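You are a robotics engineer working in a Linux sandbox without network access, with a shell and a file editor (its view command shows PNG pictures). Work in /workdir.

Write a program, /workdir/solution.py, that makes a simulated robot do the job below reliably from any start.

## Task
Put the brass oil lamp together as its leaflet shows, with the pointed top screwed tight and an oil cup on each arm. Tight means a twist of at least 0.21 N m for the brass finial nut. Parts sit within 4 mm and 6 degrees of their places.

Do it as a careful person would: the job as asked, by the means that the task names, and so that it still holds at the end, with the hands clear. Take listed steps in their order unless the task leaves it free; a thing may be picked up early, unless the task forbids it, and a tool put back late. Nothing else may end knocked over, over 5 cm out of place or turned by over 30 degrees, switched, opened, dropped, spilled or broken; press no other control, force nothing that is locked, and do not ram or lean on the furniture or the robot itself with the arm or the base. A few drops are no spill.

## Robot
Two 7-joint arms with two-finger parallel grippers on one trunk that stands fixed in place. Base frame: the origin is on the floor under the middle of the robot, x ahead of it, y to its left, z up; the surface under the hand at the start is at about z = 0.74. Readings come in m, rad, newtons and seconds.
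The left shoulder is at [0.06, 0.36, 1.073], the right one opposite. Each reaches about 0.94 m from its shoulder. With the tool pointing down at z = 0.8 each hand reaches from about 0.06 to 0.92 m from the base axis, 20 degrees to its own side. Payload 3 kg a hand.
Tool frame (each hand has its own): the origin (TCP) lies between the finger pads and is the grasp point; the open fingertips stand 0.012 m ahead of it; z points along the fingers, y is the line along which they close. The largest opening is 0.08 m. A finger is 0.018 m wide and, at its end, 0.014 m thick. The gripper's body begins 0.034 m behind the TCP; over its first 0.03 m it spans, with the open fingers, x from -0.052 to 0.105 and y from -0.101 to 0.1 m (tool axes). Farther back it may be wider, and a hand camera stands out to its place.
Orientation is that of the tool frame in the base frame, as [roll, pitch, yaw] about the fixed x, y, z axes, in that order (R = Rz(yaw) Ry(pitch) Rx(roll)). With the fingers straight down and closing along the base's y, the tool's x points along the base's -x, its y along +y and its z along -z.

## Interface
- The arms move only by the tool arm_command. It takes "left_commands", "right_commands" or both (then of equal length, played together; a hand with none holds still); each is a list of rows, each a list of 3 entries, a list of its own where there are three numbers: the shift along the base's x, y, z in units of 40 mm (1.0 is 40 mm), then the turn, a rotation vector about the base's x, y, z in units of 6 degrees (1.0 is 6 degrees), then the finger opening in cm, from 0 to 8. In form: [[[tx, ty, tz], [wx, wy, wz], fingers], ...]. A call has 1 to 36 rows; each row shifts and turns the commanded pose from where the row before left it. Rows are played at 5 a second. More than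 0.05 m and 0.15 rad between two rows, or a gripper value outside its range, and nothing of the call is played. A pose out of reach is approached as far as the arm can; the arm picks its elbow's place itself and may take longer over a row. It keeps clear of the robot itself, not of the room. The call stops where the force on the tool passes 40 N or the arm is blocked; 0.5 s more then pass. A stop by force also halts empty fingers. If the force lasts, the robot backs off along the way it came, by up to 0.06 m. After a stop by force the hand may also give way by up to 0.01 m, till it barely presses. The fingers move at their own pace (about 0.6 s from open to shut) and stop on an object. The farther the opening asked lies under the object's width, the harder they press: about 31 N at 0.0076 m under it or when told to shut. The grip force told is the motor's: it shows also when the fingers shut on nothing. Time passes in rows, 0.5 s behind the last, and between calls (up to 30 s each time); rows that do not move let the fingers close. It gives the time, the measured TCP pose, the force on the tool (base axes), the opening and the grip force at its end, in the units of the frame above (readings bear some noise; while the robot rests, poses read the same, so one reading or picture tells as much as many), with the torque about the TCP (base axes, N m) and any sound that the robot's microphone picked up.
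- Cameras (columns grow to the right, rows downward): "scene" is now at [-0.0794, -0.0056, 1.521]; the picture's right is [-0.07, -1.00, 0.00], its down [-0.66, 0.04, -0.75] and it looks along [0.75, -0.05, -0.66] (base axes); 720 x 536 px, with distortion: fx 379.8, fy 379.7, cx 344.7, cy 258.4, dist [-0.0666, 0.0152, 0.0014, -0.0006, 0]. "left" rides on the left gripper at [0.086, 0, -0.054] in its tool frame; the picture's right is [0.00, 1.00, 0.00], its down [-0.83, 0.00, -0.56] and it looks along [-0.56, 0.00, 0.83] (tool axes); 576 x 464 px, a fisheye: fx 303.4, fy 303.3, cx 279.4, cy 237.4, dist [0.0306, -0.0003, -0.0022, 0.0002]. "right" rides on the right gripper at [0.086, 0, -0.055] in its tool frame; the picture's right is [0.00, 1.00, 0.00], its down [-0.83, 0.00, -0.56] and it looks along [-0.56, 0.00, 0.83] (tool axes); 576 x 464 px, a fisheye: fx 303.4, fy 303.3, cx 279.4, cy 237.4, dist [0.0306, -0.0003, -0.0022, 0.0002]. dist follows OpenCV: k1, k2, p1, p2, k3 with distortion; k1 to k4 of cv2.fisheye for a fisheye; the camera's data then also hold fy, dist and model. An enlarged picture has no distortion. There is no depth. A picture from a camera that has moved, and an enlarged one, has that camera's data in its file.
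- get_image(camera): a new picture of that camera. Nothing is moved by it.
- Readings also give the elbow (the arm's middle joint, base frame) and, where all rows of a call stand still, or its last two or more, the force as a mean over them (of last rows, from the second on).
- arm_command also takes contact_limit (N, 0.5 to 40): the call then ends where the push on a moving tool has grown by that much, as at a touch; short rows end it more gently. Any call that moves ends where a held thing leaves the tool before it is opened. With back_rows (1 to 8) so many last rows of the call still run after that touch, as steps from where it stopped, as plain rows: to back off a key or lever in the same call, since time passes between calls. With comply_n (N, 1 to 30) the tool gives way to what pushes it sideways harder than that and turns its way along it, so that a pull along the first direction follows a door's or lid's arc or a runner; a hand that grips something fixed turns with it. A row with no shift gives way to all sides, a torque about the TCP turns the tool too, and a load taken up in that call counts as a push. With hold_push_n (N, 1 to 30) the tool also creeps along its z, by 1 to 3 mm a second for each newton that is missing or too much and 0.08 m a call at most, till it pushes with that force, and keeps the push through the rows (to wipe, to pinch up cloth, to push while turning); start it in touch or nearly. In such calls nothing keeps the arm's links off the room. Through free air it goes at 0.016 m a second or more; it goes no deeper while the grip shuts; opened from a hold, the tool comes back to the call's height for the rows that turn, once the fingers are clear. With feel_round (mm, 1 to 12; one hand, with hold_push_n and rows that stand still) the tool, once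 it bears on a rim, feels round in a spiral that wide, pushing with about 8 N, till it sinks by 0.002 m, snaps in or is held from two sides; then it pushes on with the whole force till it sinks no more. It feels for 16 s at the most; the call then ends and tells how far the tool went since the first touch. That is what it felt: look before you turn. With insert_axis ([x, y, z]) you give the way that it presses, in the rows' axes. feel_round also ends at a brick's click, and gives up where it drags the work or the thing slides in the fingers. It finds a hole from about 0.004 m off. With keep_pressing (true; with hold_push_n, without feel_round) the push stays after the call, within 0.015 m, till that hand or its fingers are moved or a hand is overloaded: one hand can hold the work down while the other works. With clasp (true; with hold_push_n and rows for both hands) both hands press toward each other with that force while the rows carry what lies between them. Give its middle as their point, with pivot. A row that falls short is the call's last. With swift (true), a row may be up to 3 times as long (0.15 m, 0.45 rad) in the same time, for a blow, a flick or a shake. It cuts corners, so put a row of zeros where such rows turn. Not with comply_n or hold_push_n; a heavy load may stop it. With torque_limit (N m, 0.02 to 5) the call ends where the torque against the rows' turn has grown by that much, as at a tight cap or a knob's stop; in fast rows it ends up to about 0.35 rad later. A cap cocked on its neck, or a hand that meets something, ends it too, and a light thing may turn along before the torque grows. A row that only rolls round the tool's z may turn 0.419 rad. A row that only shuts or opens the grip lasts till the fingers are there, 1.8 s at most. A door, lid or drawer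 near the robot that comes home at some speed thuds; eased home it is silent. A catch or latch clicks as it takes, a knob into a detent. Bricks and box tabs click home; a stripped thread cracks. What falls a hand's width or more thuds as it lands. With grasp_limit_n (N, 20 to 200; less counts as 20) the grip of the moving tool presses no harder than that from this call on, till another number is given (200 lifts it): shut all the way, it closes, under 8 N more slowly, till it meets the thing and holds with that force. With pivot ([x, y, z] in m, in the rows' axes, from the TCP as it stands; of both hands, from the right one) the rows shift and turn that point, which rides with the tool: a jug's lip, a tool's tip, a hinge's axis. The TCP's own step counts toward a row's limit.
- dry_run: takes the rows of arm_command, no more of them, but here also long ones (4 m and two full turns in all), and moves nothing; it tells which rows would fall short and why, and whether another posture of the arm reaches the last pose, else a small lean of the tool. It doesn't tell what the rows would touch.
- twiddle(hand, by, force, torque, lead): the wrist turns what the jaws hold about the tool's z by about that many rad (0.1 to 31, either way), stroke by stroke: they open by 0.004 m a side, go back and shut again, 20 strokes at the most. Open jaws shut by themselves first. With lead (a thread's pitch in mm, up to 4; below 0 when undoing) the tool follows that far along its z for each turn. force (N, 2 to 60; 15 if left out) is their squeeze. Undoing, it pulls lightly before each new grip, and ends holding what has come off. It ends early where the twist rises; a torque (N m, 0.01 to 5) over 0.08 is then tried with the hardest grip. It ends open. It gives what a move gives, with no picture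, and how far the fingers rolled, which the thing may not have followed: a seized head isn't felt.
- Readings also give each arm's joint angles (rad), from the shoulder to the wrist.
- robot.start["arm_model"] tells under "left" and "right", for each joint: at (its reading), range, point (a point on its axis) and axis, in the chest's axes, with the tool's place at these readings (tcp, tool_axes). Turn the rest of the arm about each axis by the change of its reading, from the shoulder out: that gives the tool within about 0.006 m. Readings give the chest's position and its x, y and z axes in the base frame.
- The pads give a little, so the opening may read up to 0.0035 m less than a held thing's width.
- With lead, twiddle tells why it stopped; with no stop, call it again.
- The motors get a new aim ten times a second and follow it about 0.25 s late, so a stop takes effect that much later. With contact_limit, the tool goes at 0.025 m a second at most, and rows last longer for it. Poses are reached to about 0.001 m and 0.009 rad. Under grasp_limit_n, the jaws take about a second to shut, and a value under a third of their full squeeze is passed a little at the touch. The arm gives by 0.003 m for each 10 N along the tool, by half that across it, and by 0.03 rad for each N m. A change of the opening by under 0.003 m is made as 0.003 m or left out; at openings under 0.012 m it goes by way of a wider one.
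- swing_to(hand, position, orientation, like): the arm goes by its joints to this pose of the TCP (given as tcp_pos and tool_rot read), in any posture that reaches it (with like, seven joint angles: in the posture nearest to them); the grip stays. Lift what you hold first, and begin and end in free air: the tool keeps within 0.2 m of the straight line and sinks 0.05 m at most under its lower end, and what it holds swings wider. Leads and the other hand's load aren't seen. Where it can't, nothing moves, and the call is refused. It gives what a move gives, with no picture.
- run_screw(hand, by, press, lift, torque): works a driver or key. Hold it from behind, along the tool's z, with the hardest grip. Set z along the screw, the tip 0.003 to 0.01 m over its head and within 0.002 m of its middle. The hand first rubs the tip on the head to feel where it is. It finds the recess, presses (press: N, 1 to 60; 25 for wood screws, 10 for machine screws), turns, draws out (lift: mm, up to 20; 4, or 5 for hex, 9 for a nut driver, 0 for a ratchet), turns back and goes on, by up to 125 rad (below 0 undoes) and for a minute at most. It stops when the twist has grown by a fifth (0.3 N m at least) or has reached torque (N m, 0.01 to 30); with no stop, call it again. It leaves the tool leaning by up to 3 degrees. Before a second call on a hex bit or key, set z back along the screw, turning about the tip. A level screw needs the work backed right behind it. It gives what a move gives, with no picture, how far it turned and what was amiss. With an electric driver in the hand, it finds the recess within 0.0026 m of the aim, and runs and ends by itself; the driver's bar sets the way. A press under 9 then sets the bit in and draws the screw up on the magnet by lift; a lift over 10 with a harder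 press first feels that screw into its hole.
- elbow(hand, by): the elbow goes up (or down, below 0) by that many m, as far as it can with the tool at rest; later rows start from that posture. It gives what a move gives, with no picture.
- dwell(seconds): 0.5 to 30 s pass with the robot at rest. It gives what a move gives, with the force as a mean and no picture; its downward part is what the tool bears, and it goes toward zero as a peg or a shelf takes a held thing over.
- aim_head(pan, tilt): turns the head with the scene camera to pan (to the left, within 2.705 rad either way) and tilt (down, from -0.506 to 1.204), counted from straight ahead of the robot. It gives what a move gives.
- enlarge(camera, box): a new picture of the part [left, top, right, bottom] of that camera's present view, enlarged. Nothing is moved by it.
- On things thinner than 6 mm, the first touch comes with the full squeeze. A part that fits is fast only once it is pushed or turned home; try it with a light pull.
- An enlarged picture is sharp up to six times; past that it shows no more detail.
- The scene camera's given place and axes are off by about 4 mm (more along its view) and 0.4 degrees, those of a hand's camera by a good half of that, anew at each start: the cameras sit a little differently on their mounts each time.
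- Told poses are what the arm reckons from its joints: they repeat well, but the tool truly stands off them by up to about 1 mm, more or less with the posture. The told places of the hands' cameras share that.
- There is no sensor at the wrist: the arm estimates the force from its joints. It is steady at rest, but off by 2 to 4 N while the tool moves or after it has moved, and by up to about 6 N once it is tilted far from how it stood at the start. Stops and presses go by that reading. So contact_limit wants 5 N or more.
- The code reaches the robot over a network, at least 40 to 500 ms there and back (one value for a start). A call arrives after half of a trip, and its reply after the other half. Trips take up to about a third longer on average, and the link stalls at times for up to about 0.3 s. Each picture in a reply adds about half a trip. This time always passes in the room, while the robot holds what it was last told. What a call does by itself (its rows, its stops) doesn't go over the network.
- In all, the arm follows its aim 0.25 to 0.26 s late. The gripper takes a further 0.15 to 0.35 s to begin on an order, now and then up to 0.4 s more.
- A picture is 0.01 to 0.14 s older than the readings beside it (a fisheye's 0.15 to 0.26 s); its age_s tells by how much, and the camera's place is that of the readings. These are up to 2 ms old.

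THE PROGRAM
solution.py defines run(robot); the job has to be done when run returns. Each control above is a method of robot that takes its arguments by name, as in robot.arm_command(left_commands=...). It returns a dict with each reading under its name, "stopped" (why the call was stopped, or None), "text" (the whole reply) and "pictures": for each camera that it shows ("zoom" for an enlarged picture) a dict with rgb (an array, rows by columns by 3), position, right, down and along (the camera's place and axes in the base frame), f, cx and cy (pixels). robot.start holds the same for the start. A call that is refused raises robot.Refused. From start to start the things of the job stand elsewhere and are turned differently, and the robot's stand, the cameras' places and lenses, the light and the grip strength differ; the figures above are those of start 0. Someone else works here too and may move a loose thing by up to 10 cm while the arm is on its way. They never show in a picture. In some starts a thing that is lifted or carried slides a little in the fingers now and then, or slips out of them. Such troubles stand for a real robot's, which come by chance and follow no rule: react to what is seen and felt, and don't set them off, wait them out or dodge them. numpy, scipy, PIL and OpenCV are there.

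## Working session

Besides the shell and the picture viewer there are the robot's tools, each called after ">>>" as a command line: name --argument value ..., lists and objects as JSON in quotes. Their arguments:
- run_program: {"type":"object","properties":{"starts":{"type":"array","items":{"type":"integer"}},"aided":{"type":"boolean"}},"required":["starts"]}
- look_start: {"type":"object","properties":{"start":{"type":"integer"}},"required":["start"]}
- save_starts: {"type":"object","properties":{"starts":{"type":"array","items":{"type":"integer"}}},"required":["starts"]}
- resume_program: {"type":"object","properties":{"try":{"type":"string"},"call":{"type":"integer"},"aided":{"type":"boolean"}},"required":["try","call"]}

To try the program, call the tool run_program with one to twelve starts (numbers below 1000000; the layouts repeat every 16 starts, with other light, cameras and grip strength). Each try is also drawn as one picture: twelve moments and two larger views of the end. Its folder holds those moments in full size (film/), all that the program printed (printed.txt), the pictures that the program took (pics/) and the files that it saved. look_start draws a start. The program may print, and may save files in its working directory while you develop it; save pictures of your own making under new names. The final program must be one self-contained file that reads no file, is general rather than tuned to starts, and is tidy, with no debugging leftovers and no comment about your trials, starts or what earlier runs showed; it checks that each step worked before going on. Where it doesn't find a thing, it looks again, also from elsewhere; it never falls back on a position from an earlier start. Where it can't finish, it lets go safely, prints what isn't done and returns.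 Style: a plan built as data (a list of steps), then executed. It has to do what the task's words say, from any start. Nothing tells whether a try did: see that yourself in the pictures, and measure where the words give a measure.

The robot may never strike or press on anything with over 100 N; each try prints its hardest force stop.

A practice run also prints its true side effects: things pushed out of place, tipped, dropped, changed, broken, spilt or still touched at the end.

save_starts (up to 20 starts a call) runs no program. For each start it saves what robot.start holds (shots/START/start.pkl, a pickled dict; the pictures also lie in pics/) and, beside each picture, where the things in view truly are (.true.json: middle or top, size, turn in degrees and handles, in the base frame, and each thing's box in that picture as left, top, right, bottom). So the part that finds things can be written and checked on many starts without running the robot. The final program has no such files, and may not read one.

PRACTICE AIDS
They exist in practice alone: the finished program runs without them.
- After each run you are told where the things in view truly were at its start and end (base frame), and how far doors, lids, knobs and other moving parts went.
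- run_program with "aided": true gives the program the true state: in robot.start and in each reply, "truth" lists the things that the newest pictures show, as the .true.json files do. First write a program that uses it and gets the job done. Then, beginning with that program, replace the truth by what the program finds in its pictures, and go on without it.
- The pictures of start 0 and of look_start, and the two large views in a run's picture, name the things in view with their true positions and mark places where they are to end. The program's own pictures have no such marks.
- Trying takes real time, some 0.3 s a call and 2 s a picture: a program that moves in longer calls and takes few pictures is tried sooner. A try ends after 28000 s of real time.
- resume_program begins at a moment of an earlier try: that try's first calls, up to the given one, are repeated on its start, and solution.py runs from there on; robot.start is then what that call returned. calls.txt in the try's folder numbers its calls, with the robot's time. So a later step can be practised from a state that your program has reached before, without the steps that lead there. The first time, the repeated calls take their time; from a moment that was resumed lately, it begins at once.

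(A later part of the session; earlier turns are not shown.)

>>> run_program --starts '[11020,11021,11022,11023,11024,11025,11026,11027,11028,11029,11030,11031]'

```text
start 11020: the program ran to its end; ended at 1095 s after 364 calls; force stops 0; side effects: none; picture: runs/061_start11020/film.png
truly, at the start (base frame, m): brass lamp foot middle [0.735, -0.005, 0.859], turned 179.0 degrees; brass bell collar middle [0.591, 0.066, 0.753], turned -140.0 degrees; brass drip dish middle [0.819, 0.167, 0.753], turned 89.0 degrees; brass vase stem middle [0.623, 0.162, 0.765], turned -149.0 degrees; copper ball bead middle [0.868, 0.274, 0.753], turned 55.0 degrees; five-armed brass bracket middle [0.757, -0.26, 0.752], turned -34.0 degrees; copper reel stem middle [0.728, 0.211, 0.756], turned 88.0 degrees; brass oil cup middle [0.712, 0.108, 0.755], turned 96.0 degrees; brass oil cup middle [0.542, -0.264, 0.755], turned 167.0 degrees; brass oil cup middle [0.553, -0.199, 0.755], turned -175.0 degrees; brass oil cup middle [0.616, -0.24, 0.758], turned 180.0 degrees; brass oil cup middle [0.846, -0.067, 0.755], turned -8.0 degrees; brass finial nut middle [0.551, 0.226, 0.752], turned -169.0 degrees; drilled cup rail middle [0.617, -0.168, 0.747], turned -90.0 degrees; oil lamp leaflet middle [1.005, -0.123, 0.873], turned -89.0 degrees
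truly, at the end (base frame, m): brass lamp foot middle [0.741, -0.082, 0.859], turned 177.0 degrees; brass bell collar middle [0.741, -0.081, 0.795], turned -129.0 degrees; brass drip dish middle [0.741, -0.081, 0.821], turned 38.0 degrees; brass vase stem middle [0.74, -0.082, 0.859], turned -146.0 degrees; copper ball bead middle [0.74, -0.082, 0.897], turned 17.0 degrees; five-armed brass bracket middle [0.738, -0.077, 0.922], turned 31.0 degrees; copper reel stem middle [0.741, -0.082, 0.95], turned 77.0 degrees; brass oil cup middle [0.782, -0.035, 0.926], turned 37.0 degrees; brass oil cup middle [0.736, -0.144, 0.926], turned -118.0 degrees; brass oil cup middle [0.681, -0.097, 0.926], turned 170.0 degrees; brass oil cup middle [0.798, -0.106, 0.926], turned 30.0 degrees; brass oil cup middle [0.709, -0.028, 0.926], turned 0.0 degrees; brass finial nut middle [0.741, -0.082, 0.992], turned -75.0 degrees
Next: find the lamp's foot.
Next: put the bell collar on the rod.
Next: put the drip dish on the rod.
Next: put the vase stem on the rod.
Next: put the ball bead on the rod.
Next: draw the lamp within easy reach.
Next: put the bracket on the rod.
Next: put the reel stem on the rod.
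Next: put the finial on the rod.
Next: screw the finial tight.
Next: put oil cup 1 on its arm.
Next: put oil cup 2 on its arm.
Setback: the fingers did not get hold of the oil cup.
Next: put oil cup 2 on its arm.
Next: put oil cup 3 on its arm.
Next: put oil cup 4 on its arm.
Next: put oil cup 5 on its arm.
Next: stand back and check the lamp.
The lamp is assembled.

start 11021: the program ran to its end; ended at 989 s after 325 calls; force stops 0; side effects: none; picture: runs/061_start11021/film.png
truly, at the start (base frame, m): brass lamp foot middle [0.776, -0.076, 0.859], turned 92.0 degrees; brass bell collar middle [0.643, -0.019, 0.753], turned -49.0 degrees; brass drip dish middle [0.87, 0.144, 0.753], turned 110.0 degrees; brass vase stem middle [0.578, 0.204, 0.765], turned 60.0 degrees; copper ball bead middle [0.716, 0.164, 0.753], turned 142.0 degrees; five-armed brass bracket middle [0.758, -0.252, 0.752], turned -70.0 degrees; copper reel stem middle [0.867, 0.301, 0.756], turned 92.0 degrees; brass oil cup middle [0.591, 0.06, 0.755], turned -1.0 degrees; brass oil cup middle [0.567, -0.021, 0.755], turned -158.0 degrees; brass oil cup middle [0.62, -0.262, 0.758], turned 177.0 degrees; brass oil cup middle [0.537, -0.317, 0.755], turned -45.0 degrees; brass oil cup middle [0.74, -0.386, 0.755], turned 64.0 degrees; brass finial nut middle [0.691, 0.284, 0.752], turned 146.0 degrees; drilled cup rail middle [0.62, -0.262, 0.747], turned -93.0 degrees; oil lamp leaflet middle [1.038, -0.229, 0.873], turned -79.0 degrees
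truly, at the end (base frame, m): brass lamp foot middle [0.703, -0.029, 0.859], turned 91.0 degrees; brass bell collar middle [0.703, -0.029, 0.795], turned -38.0 degrees; brass drip dish middle [0.704, -0.03, 0.821], turned 86.0 degrees; brass vase stem middle [0.703, -0.029, 0.859], turned 37.0 degrees; copper ball bead middle [0.703, -0.029, 0.897], turned 105.0 degrees; five-armed brass bracket middle [0.709, -0.029, 0.922], turned -96.0 degrees; copper reel stem middle [0.703, -0.029, 0.95], turned 38.0 degrees; brass oil cup middle [0.657, 0.012, 0.926], turned -1.0 degrees; brass oil cup middle [0.716, -0.089, 0.926], turned -83.0 degrees; brass oil cup middle [0.765, -0.035, 0.926], turned 117.0 degrees; brass oil cup middle [0.728, 0.028, 0.926], turned -45.0 degrees; brass oil cup middle [0.65, -0.06, 0.926], turned 79.0 degrees; brass finial nut middle [0.703, -0.029, 0.992], turned 97.0 degrees
Next: find the lamp's foot.
Next: put the bell collar on the rod.
Next: put the drip dish on the rod.
Next: put the vase stem on the rod.
Next: put the ball bead on the rod.
Next: draw the lamp within easy reach.
Next: put the bracket on the rod.
Next: put the reel stem on the rod.
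Next: put the finial on the rod.
Next: screw the finial tight.
Next: put oil cup 1 on its arm.
Next: put oil cup 2 on its arm.
Next: put oil cup 3 on its arm.
Next: put oil cup 4 on its arm.
Next: put oil cup 5 on its arm.
Next: stand back and check the lamp.
The lamp is assembled.

start 11022: the program ran to its end; ended at 1102 s after 351 calls; force stops 0; side effects: lamp cup0 is still touched; picture: runs/061_start11022/film.png
truly, at the start (base frame, m): brass lamp foot middle [0.781, -0.105, 0.859], turned 90.0 degrees; brass bell collar middle [0.674, 0.255, 0.753], turned 117.0 degrees; brass drip dish middle [0.655, 0.083, 0.753], turned 87.0 degrees; brass vase stem middle [0.786, 0.008, 0.765], turned -15.0 degrees; copper ball bead middle [0.843, 0.156, 0.753], turned 11.0 degrees; five-armed brass bracket middle [0.745, -0.307, 0.752], turned -95.0 degrees; copper reel stem middle [0.681, -0.157, 0.756], turned 78.0 degrees; brass oil cup middle [0.674, -0.085, 0.755], turned -6.0 degrees; brass oil cup middle [0.604, -0.095, 0.755], turned 74.0 degrees; brass oil cup middle [0.56, -0.281, 0.755], turned -5.0 degrees; brass oil cup middle [0.547, -0.431, 0.755], turned 53.0 degrees; brass oil cup middle [0.793, -0.434, 0.755], turned -160.0 degrees; brass finial nut middle [0.748, 0.237, 0.752], turned 137.0 degrees; drilled cup rail middle [0.62, -0.331, 0.747], turned -90.0 degrees
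truly, at the end (base frame, m): brass lamp foot middle [0.663, 0.044, 0.859], turned 117.0 degrees; brass drip dish middle [0.663, 0.044, 0.821], turned 95.0 degrees; brass vase stem middle [0.663, 0.045, 0.859], turned -9.0 degrees; five-armed brass bracket middle [0.667, 0.048, 0.922], turned -51.0 degrees; copper reel stem middle [0.663, 0.044, 0.95], turned 76.0 degrees; brass oil cup middle [0.658, 0.18, 0.8], turned 0.0 degrees; brass oil cup middle [0.711, 0.083, 0.926], turned 150.0 degrees; brass oil cup middle [0.601, 0.041, 0.926], turned -19.0 degrees; brass oil cup middle [0.641, 0.102, 0.926], turned 117.0 degrees; brass oil cup middle [0.646, -0.016, 0.926], turned -101.0 degrees; brass finial nut middle [0.663, 0.044, 0.992], turned 65.0 degrees
Next: find the lamp's foot.
Next: put the bell collar on the rod.
Next: put the drip dish on the rod.
Next: put the vase stem on the rod.
Next: put the ball bead on the rod.
Next: draw the lamp within easy reach.
Next: put the bracket on the rod.
Setback: the bracket slipped out of the fingers.
Next: put the bracket on the rod.
Next: put the reel stem on the rod.
Next: put the finial on the rod.
Next: screw the finial tight.
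Next: put oil cup 1 on its arm.
Next: put oil cup 2 on its arm.
Next: put oil cup 3 on its arm.
Next: put oil cup 4 on its arm.
Next: put oil cup 5 on its arm.
Setback: the fingers did not get hold of the oil cup.
Next: put oil cup 5 on its arm.
Setback: the hand finds no stance to put the cup in a socket.
Setback: the hand finds no stance to put the oil cup down.
Setback: the hand finds no stance to put the oil cup down.
Setback: the hand finds no stance to put the oil cup down.
Setback: the hand finds no stance to put the oil cup down.
Not done: put oil cup 5 on its arm; stand back and check the lamp.

start 11023: the program ran to its end; ended at 902 s after 317 calls; force stops 0; side effects: none; picture: runs/061_start11023/film.png
truly, at the start (base frame, m): brass lamp foot middle [0.744, -0.074, 0.859], turned 84.0 degrees; brass bell collar middle [0.686, 0.071, 0.753], turned 90.0 degrees; brass drip dish middle [0.891, 0.126, 0.753], turned -160.0 degrees; brass vase stem middle [0.591, 0.143, 0.765], turned 0.0 degrees; copper ball bead middle [0.724, 0.251, 0.753], turned -122.0 degrees; five-armed brass bracket middle [0.762, -0.342, 0.752], turned -173.0 degrees; copper reel stem middle [0.811, 0.284, 0.756], turned 12.0 degrees; brass oil cup middle [0.723, -0.194, 0.755], turned -157.0 degrees; brass oil cup middle [0.861, -0.227, 0.755], turned 175.0 degrees; brass oil cup middle [0.632, -0.224, 0.758], turned 179.0 degrees; brass oil cup middle [0.554, -0.085, 0.755], turned 27.0 degrees; brass oil cup middle [0.617, -0.441, 0.755], turned 86.0 degrees; brass finial nut middle [0.766, 0.089, 0.752], turned 117.0 degrees; drilled cup rail middle [0.632, -0.224, 0.747], turned -91.0 degrees
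truly, at the end (base frame, m): brass lamp foot middle [0.746, -0.076, 0.859], turned 83.0 degrees; brass bell collar middle [0.745, -0.076, 0.795], turned 179.0 degrees; brass drip dish middle [0.746, -0.076, 0.821], turned 142.0 degrees; brass vase stem middle [0.746, -0.076, 0.859], turned -16.0 degrees; copper ball bead middle [0.746, -0.076, 0.897], turned -153.0 degrees; five-armed brass bracket middle [0.747, -0.082, 0.922], turned -172.0 degrees; copper reel stem middle [0.746, -0.076, 0.95], turned -22.0 degrees; brass oil cup middle [0.777, -0.021, 0.926], turned 23.0 degrees; brass oil cup middle [0.808, -0.087, 0.926], turned -110.0 degrees; brass oil cup middle [0.691, -0.102, 0.926], turned 119.0 degrees; brass oil cup middle [0.704, -0.031, 0.926], turned 12.0 degrees; brass oil cup middle [0.755, -0.138, 0.926], turned 85.0 degrees; brass finial nut middle [0.746, -0.076, 0.992], turned 109.0 degrees
Next: find the lamp's foot.
Next: put the bell collar on the rod.
Next: put the drip dish on the rod.
Next: put the vase stem on the rod.
Next: put the ball bead on the rod.
Next: draw the lamp within easy reach.
Next: put the bracket on the rod.
Next: put the reel stem on the rod.
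Next: put the finial on the rod.
Next: screw the finial tight.
Next: put oil cup 1 on its arm.
Next: put oil cup 2 on its arm.
Next: put oil cup 3 on its arm.
Next: put oil cup 4 on its arm.
Next: put oil cup 5 on its arm.
Next: stand back and check the lamp.
The lamp is assembled.

start 11024: the program ran to its end; ended at 906 s after 318 calls; force stops 0; side effects: none; picture: runs/061_start11024/film.png
truly, at the start (base frame, m): brass lamp foot middle [0.765, -0.045, 0.859], turned 180.0 degrees; brass bell collar middle [0.699, 0.067, 0.753], turned 27.0 degrees; brass drip dish middle [0.831, 0.131, 0.753], turned -160.0 degrees; brass vase stem middle [0.592, 0.187, 0.765], turned -59.0 degrees; copper ball bead middle [0.859, 0.305, 0.753], turned -3.0 degrees; five-armed brass bracket middle [0.775, -0.241, 0.752], turned -25.0 degrees; copper reel stem middle [0.549, 0.253, 0.756], turned 105.0 degrees; brass oil cup middle [0.61, -0.002, 0.755], turned -160.0 degrees; brass oil cup middle [0.555, -0.342, 0.755], turned 90.0 degrees; brass oil cup middle [0.549, -0.122, 0.755], turned 147.0 degrees; brass oil cup middle [0.616, -0.492, 0.755], turned -25.0 degrees; brass oil cup middle [0.729, -0.399, 0.755], turned 37.0 degrees; brass finial nut middle [0.562, 0.326, 0.752], turned 144.0 degrees; drilled cup rail middle [0.62, -0.231, 0.747], turned -90.0 degrees
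truly, at the end (base frame, m): brass lamp foot middle [0.694, 0.113, 0.859], turned 179.0 degrees; brass drip dish middle [0.694, 0.112, 0.821], turned 175.0 degrees; brass vase stem middle [0.694, 0.113, 0.859], turned -87.0 degrees; copper ball bead middle [0.694, 0.113, 0.897], turned -40.0 degrees; five-armed brass bracket middle [0.695, 0.119, 0.922], turned -14.0 degrees; copper reel stem middle [0.694, 0.113, 0.95], turned 138.0 degrees; brass oil cup middle [0.756, 0.117, 0.926], turned -25.0 degrees; brass oil cup middle [0.642, 0.145, 0.926], turned -150.0 degrees; brass oil cup middle [0.709, 0.173, 0.926], turned -167.0 degrees; brass oil cup middle [0.646, 0.073, 0.926], turned 21.0 degrees; brass oil cup middle [0.717, 0.055, 0.926], turned 142.0 degrees; brass finial nut middle [0.694, 0.113, 0.992], turned -28.0 degrees
Next: find the lamp's foot.
Next: put the bell collar on the rod.
Next: put the drip dish on the rod.
Next: put the vase stem on the rod.
Next: put the ball bead on the rod.
Next: draw the lamp within easy reach.
Next: put the bracket on the rod.
Next: put the reel stem on the rod.
Next: put the finial on the rod.
Next: screw the finial tight.
Next: put oil cup 1 on its arm.
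Next: put oil cup 2 on its arm.
Next: put oil cup 3 on its arm.
Next: put oil cup 4 on its arm.
Next: put oil cup 5 on its arm.
Next: stand back and check the lamp.
The lamp is assembled.

start 11025: the program ran to its end; ended at 1697 s after 329 calls; force stops 0; side effects: none; picture: runs/061_start11025/film.png
truly, at the start (base frame, m): brass lamp foot middle [0.765, -0.045, 0.859], turned 180.0 degrees; brass bell collar middle [0.656, 0.246, 0.753], turned 101.0 degrees; brass drip dish middle [0.708, 0.106, 0.753], turned 173.0 degrees; brass vase stem middle [0.681, 0.317, 0.765], turned 48.0 degrees; copper ball bead middle [0.669, 0.005, 0.753], turned -92.0 degrees; five-armed brass bracket middle [0.837, -0.305, 0.752], turned -174.0 degrees; copper reel stem middle [0.875, 0.041, 0.756], turned -26.0 degrees; brass oil cup middle [0.573, 0.028, 0.755], turned -89.0 degrees; brass oil cup middle [0.725, -0.171, 0.755], turned -155.0 degrees; brass oil cup middle [0.721, -0.318, 0.755], turned 79.0 degrees; brass oil cup middle [0.546, -0.199, 0.755], turned -120.0 degrees; brass oil cup middle [0.628, -0.459, 0.755], turned -153.0 degrees; brass finial nut middle [0.82, 0.222, 0.752], turned 78.0 degrees; drilled cup rail middle [0.62, -0.231, 0.747], turned -90.0 degrees
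truly, at the end (base frame, m): brass lamp foot middle [0.765, -0.045, 0.859], turned 180.0 degrees; brass bell collar middle [0.985, -0.102, 0.765], turned 73.0 degrees; brass drip dish middle [0.708, 0.106, 0.753], turned 173.0 degrees; brass vase stem middle [0.681, 0.317, 0.765], turned 48.0 degrees; copper ball bead middle [0.669, 0.005, 0.753], turned -92.0 degrees; five-armed brass bracket middle [0.837, -0.305, 0.752], turned -174.0 degrees; copper reel stem middle [0.875, 0.041, 0.756], turned -26.0 degrees; brass oil cup middle [0.573, 0.028, 0.755], turned -89.0 degrees; brass oil cup middle [0.725, -0.171, 0.755], turned -155.0 degrees; brass oil cup middle [0.721, -0.318, 0.755], turned 79.0 degrees; brass oil cup middle [0.546, -0.199, 0.755], turned -120.0 degrees; brass oil cup middle [0.628, -0.459, 0.755], turned -153.0 degrees; brass finial nut middle [0.82, 0.222, 0.752], turned 78.0 degrees
Next: find the lamp's foot.
Next: put the bell collar on the rod.
Setback: the bell collar slipped out of the fingers.
Next: put the bell collar on the rod.
Setback: the bell collar is nowhere to be seen.
Next: put the bell collar on the rod.
Setback: the bell collar is nowhere to be seen.
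Next: put the bell collar on the rod.
Setback: the bell collar is nowhere to be seen.
Next: put the bell collar on the rod.
Setback: the bell collar is nowhere to be seen.
Next: put the bell collar on the rod.
Setback: the bell collar is nowhere to be seen.
Not done: put the bell collar on the rod; put the drip dish on the rod; put the vase stem on the rod; put the ball bead on the rod; draw the lamp within easy reach; put the bracket on the rod; put the reel stem on the rod; put the finial on the rod; screw the finial tight; put oil cup 1 on its arm; put oil cup 2 on its arm; put oil cup 3 on its arm; put oil cup 4 on its arm; put oil cup 5 on its arm; stand back and check the lamp.

start 11026: the program ran to its end; ended at 903 s after 312 calls; force stops 0; side effects: none; picture: runs/061_start11026/film.png
truly, at the start (base frame, m): brass lamp foot middle [0.793, -0.156, 0.859], turned 135.0 degrees; brass bell collar middle [0.413, 0.009, 0.753], turned 126.0 degrees; brass drip dish middle [0.747, 0.081, 0.753], turned 55.0 degrees; brass vase stem middle [0.502, -0.103, 0.765], turned 166.0 degrees; copper ball bead middle [0.628, -0.185, 0.753], turned -16.0 degrees; five-armed brass bracket middle [0.918, -0.284, 0.752], turned 64.0 degrees; copper reel stem middle [0.604, -0.086, 0.756], turned 130.0 degrees; brass oil cup middle [0.78, -0.426, 0.755], turned -119.0 degrees; brass oil cup middle [0.686, -0.365, 0.755], turned 15.0 degrees; brass oil cup middle [0.814, -0.361, 0.758], turned -135.0 degrees; brass oil cup middle [0.648, -0.298, 0.755], turned -70.0 degrees; brass oil cup middle [0.838, -0.481, 0.755], turned 16.0 degrees; brass finial nut middle [0.638, 0.232, 0.752], turned 135.0 degrees; drilled cup rail middle [0.814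, -0.361, 0.747], turned -45.0 degrees
truly, at the end (base frame, m): brass lamp foot middle [0.716, -0.125, 0.859], turned 137.0 degrees; brass bell collar middle [0.717, -0.125, 0.795], turned 115.0 degrees; brass drip dish middle [0.717, -0.125, 0.821], turned 70.0 degrees; brass vase stem middle [0.716, -0.125, 0.859], turned -161.0 degrees; copper ball bead middle [0.716, -0.125, 0.897], turned -39.0 degrees; five-armed brass bracket middle [0.712, -0.12, 0.922], turned 39.0 degrees; copper reel stem middle [0.716, -0.125, 0.95], turned 115.0 degrees; brass oil cup middle [0.719, -0.187, 0.926], turned 136.0 degrees; brass oil cup middle [0.749, -0.073, 0.926], turned -45.0 degrees; brass oil cup middle [0.678, -0.077, 0.926], turned -165.0 degrees; brass oil cup middle [0.776, -0.142, 0.926], turned -86.0 degrees; brass oil cup middle [0.658, -0.147, 0.926], turned 30.0 degrees; brass finial nut middle [0.716, -0.125, 0.992], turned 99.0 degrees
Next: find the lamp's foot.
Next: put the bell collar on the rod.
Next: put the drip dish on the rod.
Next: put the vase stem on the rod.
Next: put the ball bead on the rod.
Next: draw the lamp within easy reach.
Next: put the bracket on the rod.
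Next: put the reel stem on the rod.
Next: put the finial on the rod.
Next: screw the finial tight.
Next: put oil cup 1 on its arm.
Next: put oil cup 2 on its arm.
Next: put oil cup 3 on its arm.
Next: put oil cup 4 on its arm.
Next: put oil cup 5 on its arm.
Next: stand back and check the lamp.
The lamp is assembled.

start 11027: the program ran to its end; ended at 962 s after 345 calls; force stops 0; side effects: none; picture: runs/061_start11027/film.png
truly, at the start (base frame, m): brass lamp foot middle [0.794, -0.063, 0.859], turned -174.0 degrees; brass bell collar middle [0.551, -0.005, 0.753], turned 16.0 degrees; brass drip dish middle [0.782, 0.113, 0.753], turned 60.0 degrees; brass vase stem middle [0.653, 0.258, 0.765], turned -46.0 degrees; copper ball bead middle [0.786, 0.249, 0.753], turned -13.0 degrees; five-armed brass bracket middle [0.845, -0.272, 0.752], turned 101.0 degrees; copper reel stem middle [0.622, 0.116, 0.756], turned 163.0 degrees; brass oil cup middle [0.556, -0.111, 0.755], turned -98.0 degrees; brass oil cup middle [0.668, -0.462, 0.755], turned 86.0 degrees; brass oil cup middle [0.631, 0.013, 0.755], turned 28.0 degrees; brass oil cup middle [0.553, -0.386, 0.755], turned -87.0 degrees; brass oil cup middle [0.548, -0.18, 0.755], turned 60.0 degrees; brass finial nut middle [0.654, 0.185, 0.752], turned 176.0 degrees; drilled cup rail middle [0.62, -0.231, 0.747], turned -90.0 degrees
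truly, at the end (base frame, m): brass lamp foot middle [0.752, -0.118, 0.859], turned -175.0 degrees; brass bell collar middle [0.752, -0.119, 0.795], turned -22.0 degrees; brass drip dish middle [0.752, -0.118, 0.821], turned -21.0 degrees; brass vase stem middle [0.752, -0.119, 0.859], turned -55.0 degrees; copper ball bead middle [0.752, -0.119, 0.897], turned -43.0 degrees; five-armed brass bracket middle [0.747, -0.121, 0.922], turned 114.0 degrees; copper reel stem middle [0.752, -0.118, 0.95], turned 172.0 degrees; brass oil cup middle [0.696, -0.144, 0.926], turned -113.0 degrees; brass oil cup middle [0.813, -0.131, 0.926], turned 131.0 degrees; brass oil cup middle [0.783, -0.064, 0.926], turned -2.0 degrees; brass oil cup middle [0.76, -0.18, 0.926], turned 3.0 degrees; brass oil cup middle [0.711, -0.073, 0.926], turned 45.0 degrees; brass finial nut middle [0.752, -0.118, 0.992], turned 114.0 degrees
Next: find the lamp's foot.
Next: put the bell collar on the rod.
Next: put the drip dish on the rod.
Next: put the vase stem on the rod.
Next: put the ball bead on the rod.
Next: draw the lamp within easy reach.
Next: put the bracket on the rod.
Next: put the reel stem on the rod.
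Next: put the finial on the rod.
Next: screw the finial tight.
Next: put oil cup 1 on its arm.
Next: put oil cup 2 on its arm.
Next: put oil cup 3 on its arm.
Next: put oil cup 4 on its arm.
Next: put oil cup 5 on its arm.
Next: stand back and check the lamp.
The lamp is assembled.

start 11028: the program ran to its end; ended at 974 s after 358 calls; force stops 0; side effects: none; picture: runs/061_start11028/film.png
truly, at the start (base frame, m): brass lamp foot middle [0.8, -0.068, 0.859], turned -87.0 degrees; brass bell collar middle [0.731, 0.056, 0.753], turned 44.0 degrees; brass drip dish middle [0.87, 0.107, 0.753], turned 31.0 degrees; brass vase stem middle [0.781, 0.267, 0.765], turned 104.0 degrees; copper ball bead middle [0.571, -0.036, 0.753], turned 160.0 degrees; five-armed brass bracket middle [0.763, -0.312, 0.752], turned -121.0 degrees; copper reel stem middle [0.565, 0.287, 0.756], turned -60.0 degrees; brass oil cup middle [0.588, 0.094, 0.755], turned 10.0 degrees; brass oil cup middle [0.61, -0.168, 0.758], turned -179.0 degrees; brass oil cup middle [0.541, -0.191, 0.755], turned -179.0 degrees; brass oil cup middle [0.558, -0.449, 0.755], turned -170.0 degrees; brass oil cup middle [0.712, -0.458, 0.755], turned -84.0 degrees; brass finial nut middle [0.713, 0.235, 0.752], turned 111.0 degrees; drilled cup rail middle [0.611, -0.24, 0.747], turned -89.0 degrees
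truly, at the end (base frame, m): brass lamp foot middle [0.668, -0.004, 0.859], turned -83.0 degrees; brass bell collar middle [0.667, -0.004, 0.795], turned 69.0 degrees; brass drip dish middle [0.668, -0.004, 0.821], turned 19.0 degrees; brass vase stem middle [0.667, -0.004, 0.859], turned 67.0 degrees; copper ball bead middle [0.667, -0.005, 0.897], turned 172.0 degrees; five-armed brass bracket middle [0.674, -0.007, 0.922], turned -111.0 degrees; copper reel stem middle [0.667, -0.004, 0.95], turned -70.0 degrees; brass oil cup middle [0.635, 0.048, 0.926], turned -2.0 degrees; brass oil cup middle [0.707, 0.043, 0.926], turned -52.0 degrees; brass oil cup middle [0.665, -0.067, 0.926], turned -89.0 degrees; brass oil cup middle [0.725, -0.027, 0.926], turned -174.0 degrees; brass oil cup middle [0.608, -0.021, 0.926], turned -71.0 degrees; brass finial nut middle [0.668, -0.004, 0.992], turned 36.0 degrees
Next: find the lamp's foot.
Next: put the bell collar on the rod.
Next: put the drip dish on the rod.
Next: put the vase stem on the rod.
Next: put the ball bead on the rod.
Setback: the fingers did not get hold of the ball bead.
Next: put the ball bead on the rod.
Next: draw the lamp within easy reach.
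Next: put the bracket on the rod.
Next: put the reel stem on the rod.
Next: put the finial on the rod.
Next: screw the finial tight.
Next: put oil cup 1 on its arm.
Next: put oil cup 2 on its arm.
Next: put oil cup 3 on its arm.
Setback: the oil cup slipped out of the fingers.
Next: put oil cup 3 on its arm.
Next: put oil cup 4 on its arm.
Next: put oil cup 5 on its arm.
Next: stand back and check the lamp.
The lamp is assembled.

start 11029: the program ran to its end; ended at 935 s after 341 calls; force stops 0; side effects: none; picture: runs/061_start11029/film.png
truly, at the start (base frame, m): brass lamp foot middle [0.75, -0.057, 0.859], turned -69.0 degrees; brass bell collar middle [0.79, 0.375, 0.753], turned -15.0 degrees; brass drip dish middle [0.838, 0.216, 0.753], turned 93.0 degrees; brass vase stem middle [0.606, 0.027, 0.765], turned 65.0 degrees; copper ball bead middle [0.687, 0.288, 0.753], turned -52.0 degrees; five-armed brass bracket middle [0.755, -0.263, 0.752], turned 27.0 degrees; copper reel stem middle [0.586, 0.295, 0.756], turned -34.0 degrees; brass oil cup middle [0.73, 0.118, 0.755], turned 148.0 degrees; brass oil cup middle [0.555, -0.215, 0.755], turned 167.0 degrees; brass oil cup middle [0.542, -0.043, 0.755], turned 141.0 degrees; brass oil cup middle [0.778, -0.461, 0.755], turned 167.0 degrees; brass oil cup middle [0.657, -0.481, 0.755], turned 36.0 degrees; brass finial nut middle [0.562, 0.226, 0.752], turned -147.0 degrees; drilled cup rail middle [0.62, -0.181, 0.747], turned -90.0 degrees
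truly, at the end (base frame, m): brass lamp foot middle [0.743, -0.087, 0.859], turned -70.0 degrees; brass bell collar middle [0.743, -0.087, 0.795], turned 163.0 degrees; brass drip dish middle [0.743, -0.087, 0.821], turned 52.0 degrees; brass vase stem middle [0.743, -0.088, 0.859], turned 66.0 degrees; copper ball bead middle [0.743, -0.088, 0.897], turned 21.0 degrees; five-armed brass bracket middle [0.74, -0.081, 0.922], turned 37.0 degrees; copper reel stem middle [0.743, -0.088, 0.95], turned -51.0 degrees; brass oil cup middle [0.779, -0.035, 0.926], turned 88.0 degrees; brass oil cup middle [0.706, -0.037, 0.926], turned 31.0 degrees; brass oil cup middle [0.745, -0.148, 0.926], turned -159.0 degrees; brass oil cup middle [0.803, -0.104, 0.926], turned 107.0 degrees; brass oil cup middle [0.685, -0.107, 0.926], turned 66.0 degrees; brass finial nut middle [0.743, -0.087, 0.992], turned 110.0 degrees
Next: find the lamp's foot.
Next: put the bell collar on the rod.
Next: put the drip dish on the rod.
Next: put the vase stem on the rod.
Next: put the ball bead on the rod.
Next: draw the lamp within easy reach.
Next: put the bracket on the rod.
Next: put the reel stem on the rod.
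Next: put the finial on the rod.
Next: screw the finial tight.
Next: put oil cup 1 on its arm.
Next: put oil cup 2 on its arm.
Next: put oil cup 3 on its arm.
Next: put oil cup 4 on its arm.
Next: put oil cup 5 on its arm.
Next: stand back and check the lamp.
The lamp is assembled.

start 11030: the program ran to its end; ended at 922 s after 342 calls; force stops 0; side effects: none; picture: runs/061_start11030/film.png
truly, at the start (base frame, m): brass lamp foot middle [0.749, -0.069, 0.859], turned 169.0 degrees; brass bell collar middle [0.55, -0.128, 0.753], turned 158.0 degrees; brass drip dish middle [0.754, 0.114, 0.753], turned 107.0 degrees; brass vase stem middle [0.617, 0.006, 0.765], turned -17.0 degrees; copper ball bead middle [0.756, 0.24, 0.753], turned -73.0 degrees; five-armed brass bracket middle [0.812, -0.282, 0.752], turned -117.0 degrees; copper reel stem middle [0.691, 0.247, 0.756], turned 5.0 degrees; brass oil cup middle [0.577, 0.119, 0.755], turned -31.0 degrees; brass oil cup middle [0.66, -0.485, 0.755], turned 92.0 degrees; brass oil cup middle [0.85, -0.454, 0.755], turned -52.0 degrees; brass oil cup middle [0.551, -0.342, 0.755], turned 73.0 degrees; brass oil cup middle [0.548, -0.22, 0.755], turned 126.0 degrees; brass finial nut middle [0.858, 0.24, 0.752], turned 78.0 degrees; drilled cup rail middle [0.62, -0.281, 0.747], turned -90.0 degrees
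truly, at the end (base frame, m): brass lamp foot middle [0.675, -0.021, 0.859], turned 169.0 degrees; brass bell collar middle [0.675, -0.021, 0.795], turned 143.0 degrees; brass drip dish middle [0.675, -0.022, 0.821], turned 96.0 degrees; brass vase stem middle [0.675, -0.021, 0.859], turned -42.0 degrees; copper ball bead middle [0.675, -0.021, 0.897], turned -109.0 degrees; five-armed brass bracket middle [0.681, -0.022, 0.922], turned -96.0 degrees; copper reel stem middle [0.675, -0.021, 0.95], turned -40.0 degrees; brass oil cup middle [0.628, 0.02, 0.926], turned -61.0 degrees; brass oil cup middle [0.688, -0.082, 0.926], turned 108.0 degrees; brass oil cup middle [0.622, -0.053, 0.926], turned -22.0 degrees; brass oil cup middle [0.737, -0.028, 0.926], turned 104.0 degrees; brass oil cup middle [0.699, 0.035, 0.926], turned -39.0 degrees; brass finial nut middle [0.675, -0.021, 0.992], turned 52.0 degrees
Next: find the lamp's foot.
Next: put the bell collar on the rod.
Next: put the drip dish on the rod.
Next: put the vase stem on the rod.
Next: put the ball bead on the rod.
Next: draw the lamp within easy reach.
Next: put the bracket on the rod.
Next: put the reel stem on the rod.
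Next: put the finial on the rod.
Next: screw the finial tight.
Next: put oil cup 1 on its arm.
Next: put oil cup 2 on its arm.
Next: put oil cup 3 on its arm.
Next: put oil cup 4 on its arm.
Next: put oil cup 5 on its arm.
Next: stand back and check the lamp.
The lamp is assembled.

start 11031: the program ran to its end; ended at 971 s after 353 calls; force stops 0; side effects: none; picture: runs/061_start11031/film.png
truly, at the start (base frame, m): brass lamp foot middle [0.753, 0.053, 0.859], turned -160.0 degrees; brass bell collar middle [0.798, 0.426, 0.753], turned 60.0 degrees; brass drip dish middle [0.701, 0.23, 0.753], turned -100.0 degrees; brass vase stem middle [0.586, 0.304, 0.765], turned -73.0 degrees; copper ball bead middle [0.587, 0.11, 0.753], turned 86.0 degrees; five-armed brass bracket middle [0.817, -0.154, 0.752], turned -91.0 degrees; copper reel stem middle [0.707, 0.38, 0.756], turned 132.0 degrees; brass oil cup middle [0.557, -0.031, 0.755], turned -179.0 degrees; brass oil cup middle [0.551, -0.197, 0.755], turned 24.0 degrees; brass oil cup middle [0.642, -0.404, 0.755], turned -172.0 degrees; brass oil cup middle [0.623, -0.202, 0.758], turned 180.0 degrees; brass oil cup middle [0.792, -0.331, 0.755], turned 168.0 degrees; brass finial nut middle [0.943, 0.28, 0.752], turned 78.0 degrees; drilled cup rail middle [0.623, -0.13, 0.747], turned -90.0 degrees
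truly, at the end (base frame, m): brass lamp foot middle [0.708, 0.092, 0.859], turned -165.0 degrees; brass bell collar middle [0.708, 0.092, 0.795], turned 19.0 degrees; brass drip dish middle [0.709, 0.091, 0.821], turned -162.0 degrees; brass vase stem middle [0.708, 0.092, 0.859], turned -71.0 degrees; copper ball bead middle [0.708, 0.092, 0.897], turned 97.0 degrees; five-armed brass bracket middle [0.715, 0.092, 0.922], turned -85.0 degrees; copper reel stem middle [0.709, 0.092, 0.95], turned 83.0 degrees; brass oil cup middle [0.77, 0.096, 0.926], turned 166.0 degrees; brass oil cup middle [0.733, 0.034, 0.926], turned 10.0 degrees; brass oil cup middle [0.655, 0.123, 0.926], turned 143.0 degrees; brass oil cup middle [0.722, 0.152, 0.926], turned 165.0 degrees; brass oil cup middle [0.661, 0.051, 0.926], turned -162.0 degrees; brass finial nut middle [0.708, 0.092, 0.992], turned 15.0 degrees
Next: find the lamp's foot.
Next: put the bell collar on the rod.
Next: put the drip dish on the rod.
Next: put the vase stem on the rod.
Next: put the ball bead on the rod.
Next: draw the lamp within easy reach.
Next: put the bracket on the rod.
Next: put the reel stem on the rod.
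Next: put the finial on the rod.
Next: screw the finial tight.
Next: put oil cup 1 on its arm.
Next: put oil cup 2 on its arm.
Next: put oil cup 3 on its arm.
Next: put oil cup 4 on its arm.
Next: put oil cup 5 on its arm.
Next: stand back and check the lamp.
The lamp is assembled.
```

```bash
cd /workdir/w; wc -l src/*; cat rr.py; cat build.sh; cat ed.py
```

```text
    96 src/10_geometry.py
   271 src/20_shapes.py
   424 src/30_vision.py
   163 src/40_arm.py
   299 src/50_hand.py
   177 src/60_room.py
   234 src/70_choices.py
   566 src/80_skills.py
    68 src/90_plan.py
  2298 total
from r42 import *
np.set_printoptions(suppress=True,precision=4,linewidth=200)
def st_(s): return '(%.4f %.4f %.4f y%.0f t%.0f)'%(*s[:3],s[3]/DEG,s[4]/DEG)
def sethand(shop,h,p,gap):
    s0=shop.link.robot.start; M=inverse(tool(s0,h.name))@View.of(s0['pictures'][h.name]).camera
    T=View.of(p).camera@inverse(M); r=h.link.readings
    r[h.name+'_tcp_pos']=T[:3,3]; r[h.name+'_tool_rot']=Rotation.from_matrix(T[:3,:3]).as_euler('xyz'); r[h.name+'_finger_gap']=gap
    return h.develop(p)
def names(R): return [f.split('/')[-1][:-4] for f in sorted(glob.glob(f'/workdir/runs/{R}/pics/*.png'),key=lambda f:int(f.split('/')[-1].split('_')[0]))]
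def begin(R):
    shop,s=shop_for(int(R.split('start')[1])); room=shop.room; N=names(R)[3:]
    for n in N[1:3]: room.update(shop.head.develop(pic(R,n)))
    room.spots,room.fixed=furniture(shop.head.develop(pic(R,N[0])),room.loose+room.built)
    m=room.misfit([h.first_view for h in shop.hands]); shop.head.offset+=m; room.shift(m)
    return shop,room
#!/bin/bash
# build.sh -> w/lib.py ; build.sh dev ['extra python'] -> solution.py with logging ; build.sh final -> clean solution.py
cd /workdir && cat w/src/*.py > w/lib.py
[ "$1" = dev ] && { cat w/lib.py w/debug.py > solution.py; echo "$2" >> solution.py; }
[ "$1" = final ] && cp w/lib.py solution.py
python3 -c "import sys; sys.path.insert(0,'w'); import lib"
import glob
def sub(name, old, new, count=1):
    f=glob.glob(f'/workdir/w/src/{name}*.py')[0] if name[0].isdigit() else name
    s=open(f).read()
    assert s.count(old)>=1, ('missing', old[:60])
    assert count==0 or s.count(old)==count, ('count', s.count(old), old[:60])
    open(f,'w').write(s.replace(old,new))
def between_(name, start, end, new):
    f=glob.glob(f'/workdir/w/src/{name}*.py')[0]
    s=open(f).read(); i=s.index(start); j=s.index(end,i+1) if end else len(s)
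    open(f,'w').write(s[:i]+new+s[j:])
```

>>> save_starts --starts '[11022,11025]'

```text
shots/11022: start.pkl, pics/000_scene.true.json, pics/000_right.true.json, pics/000_left.true.json
shots/11025: start.pkl, pics/000_scene.true.json, pics/000_right.true.json, pics/000_left.true.json
```

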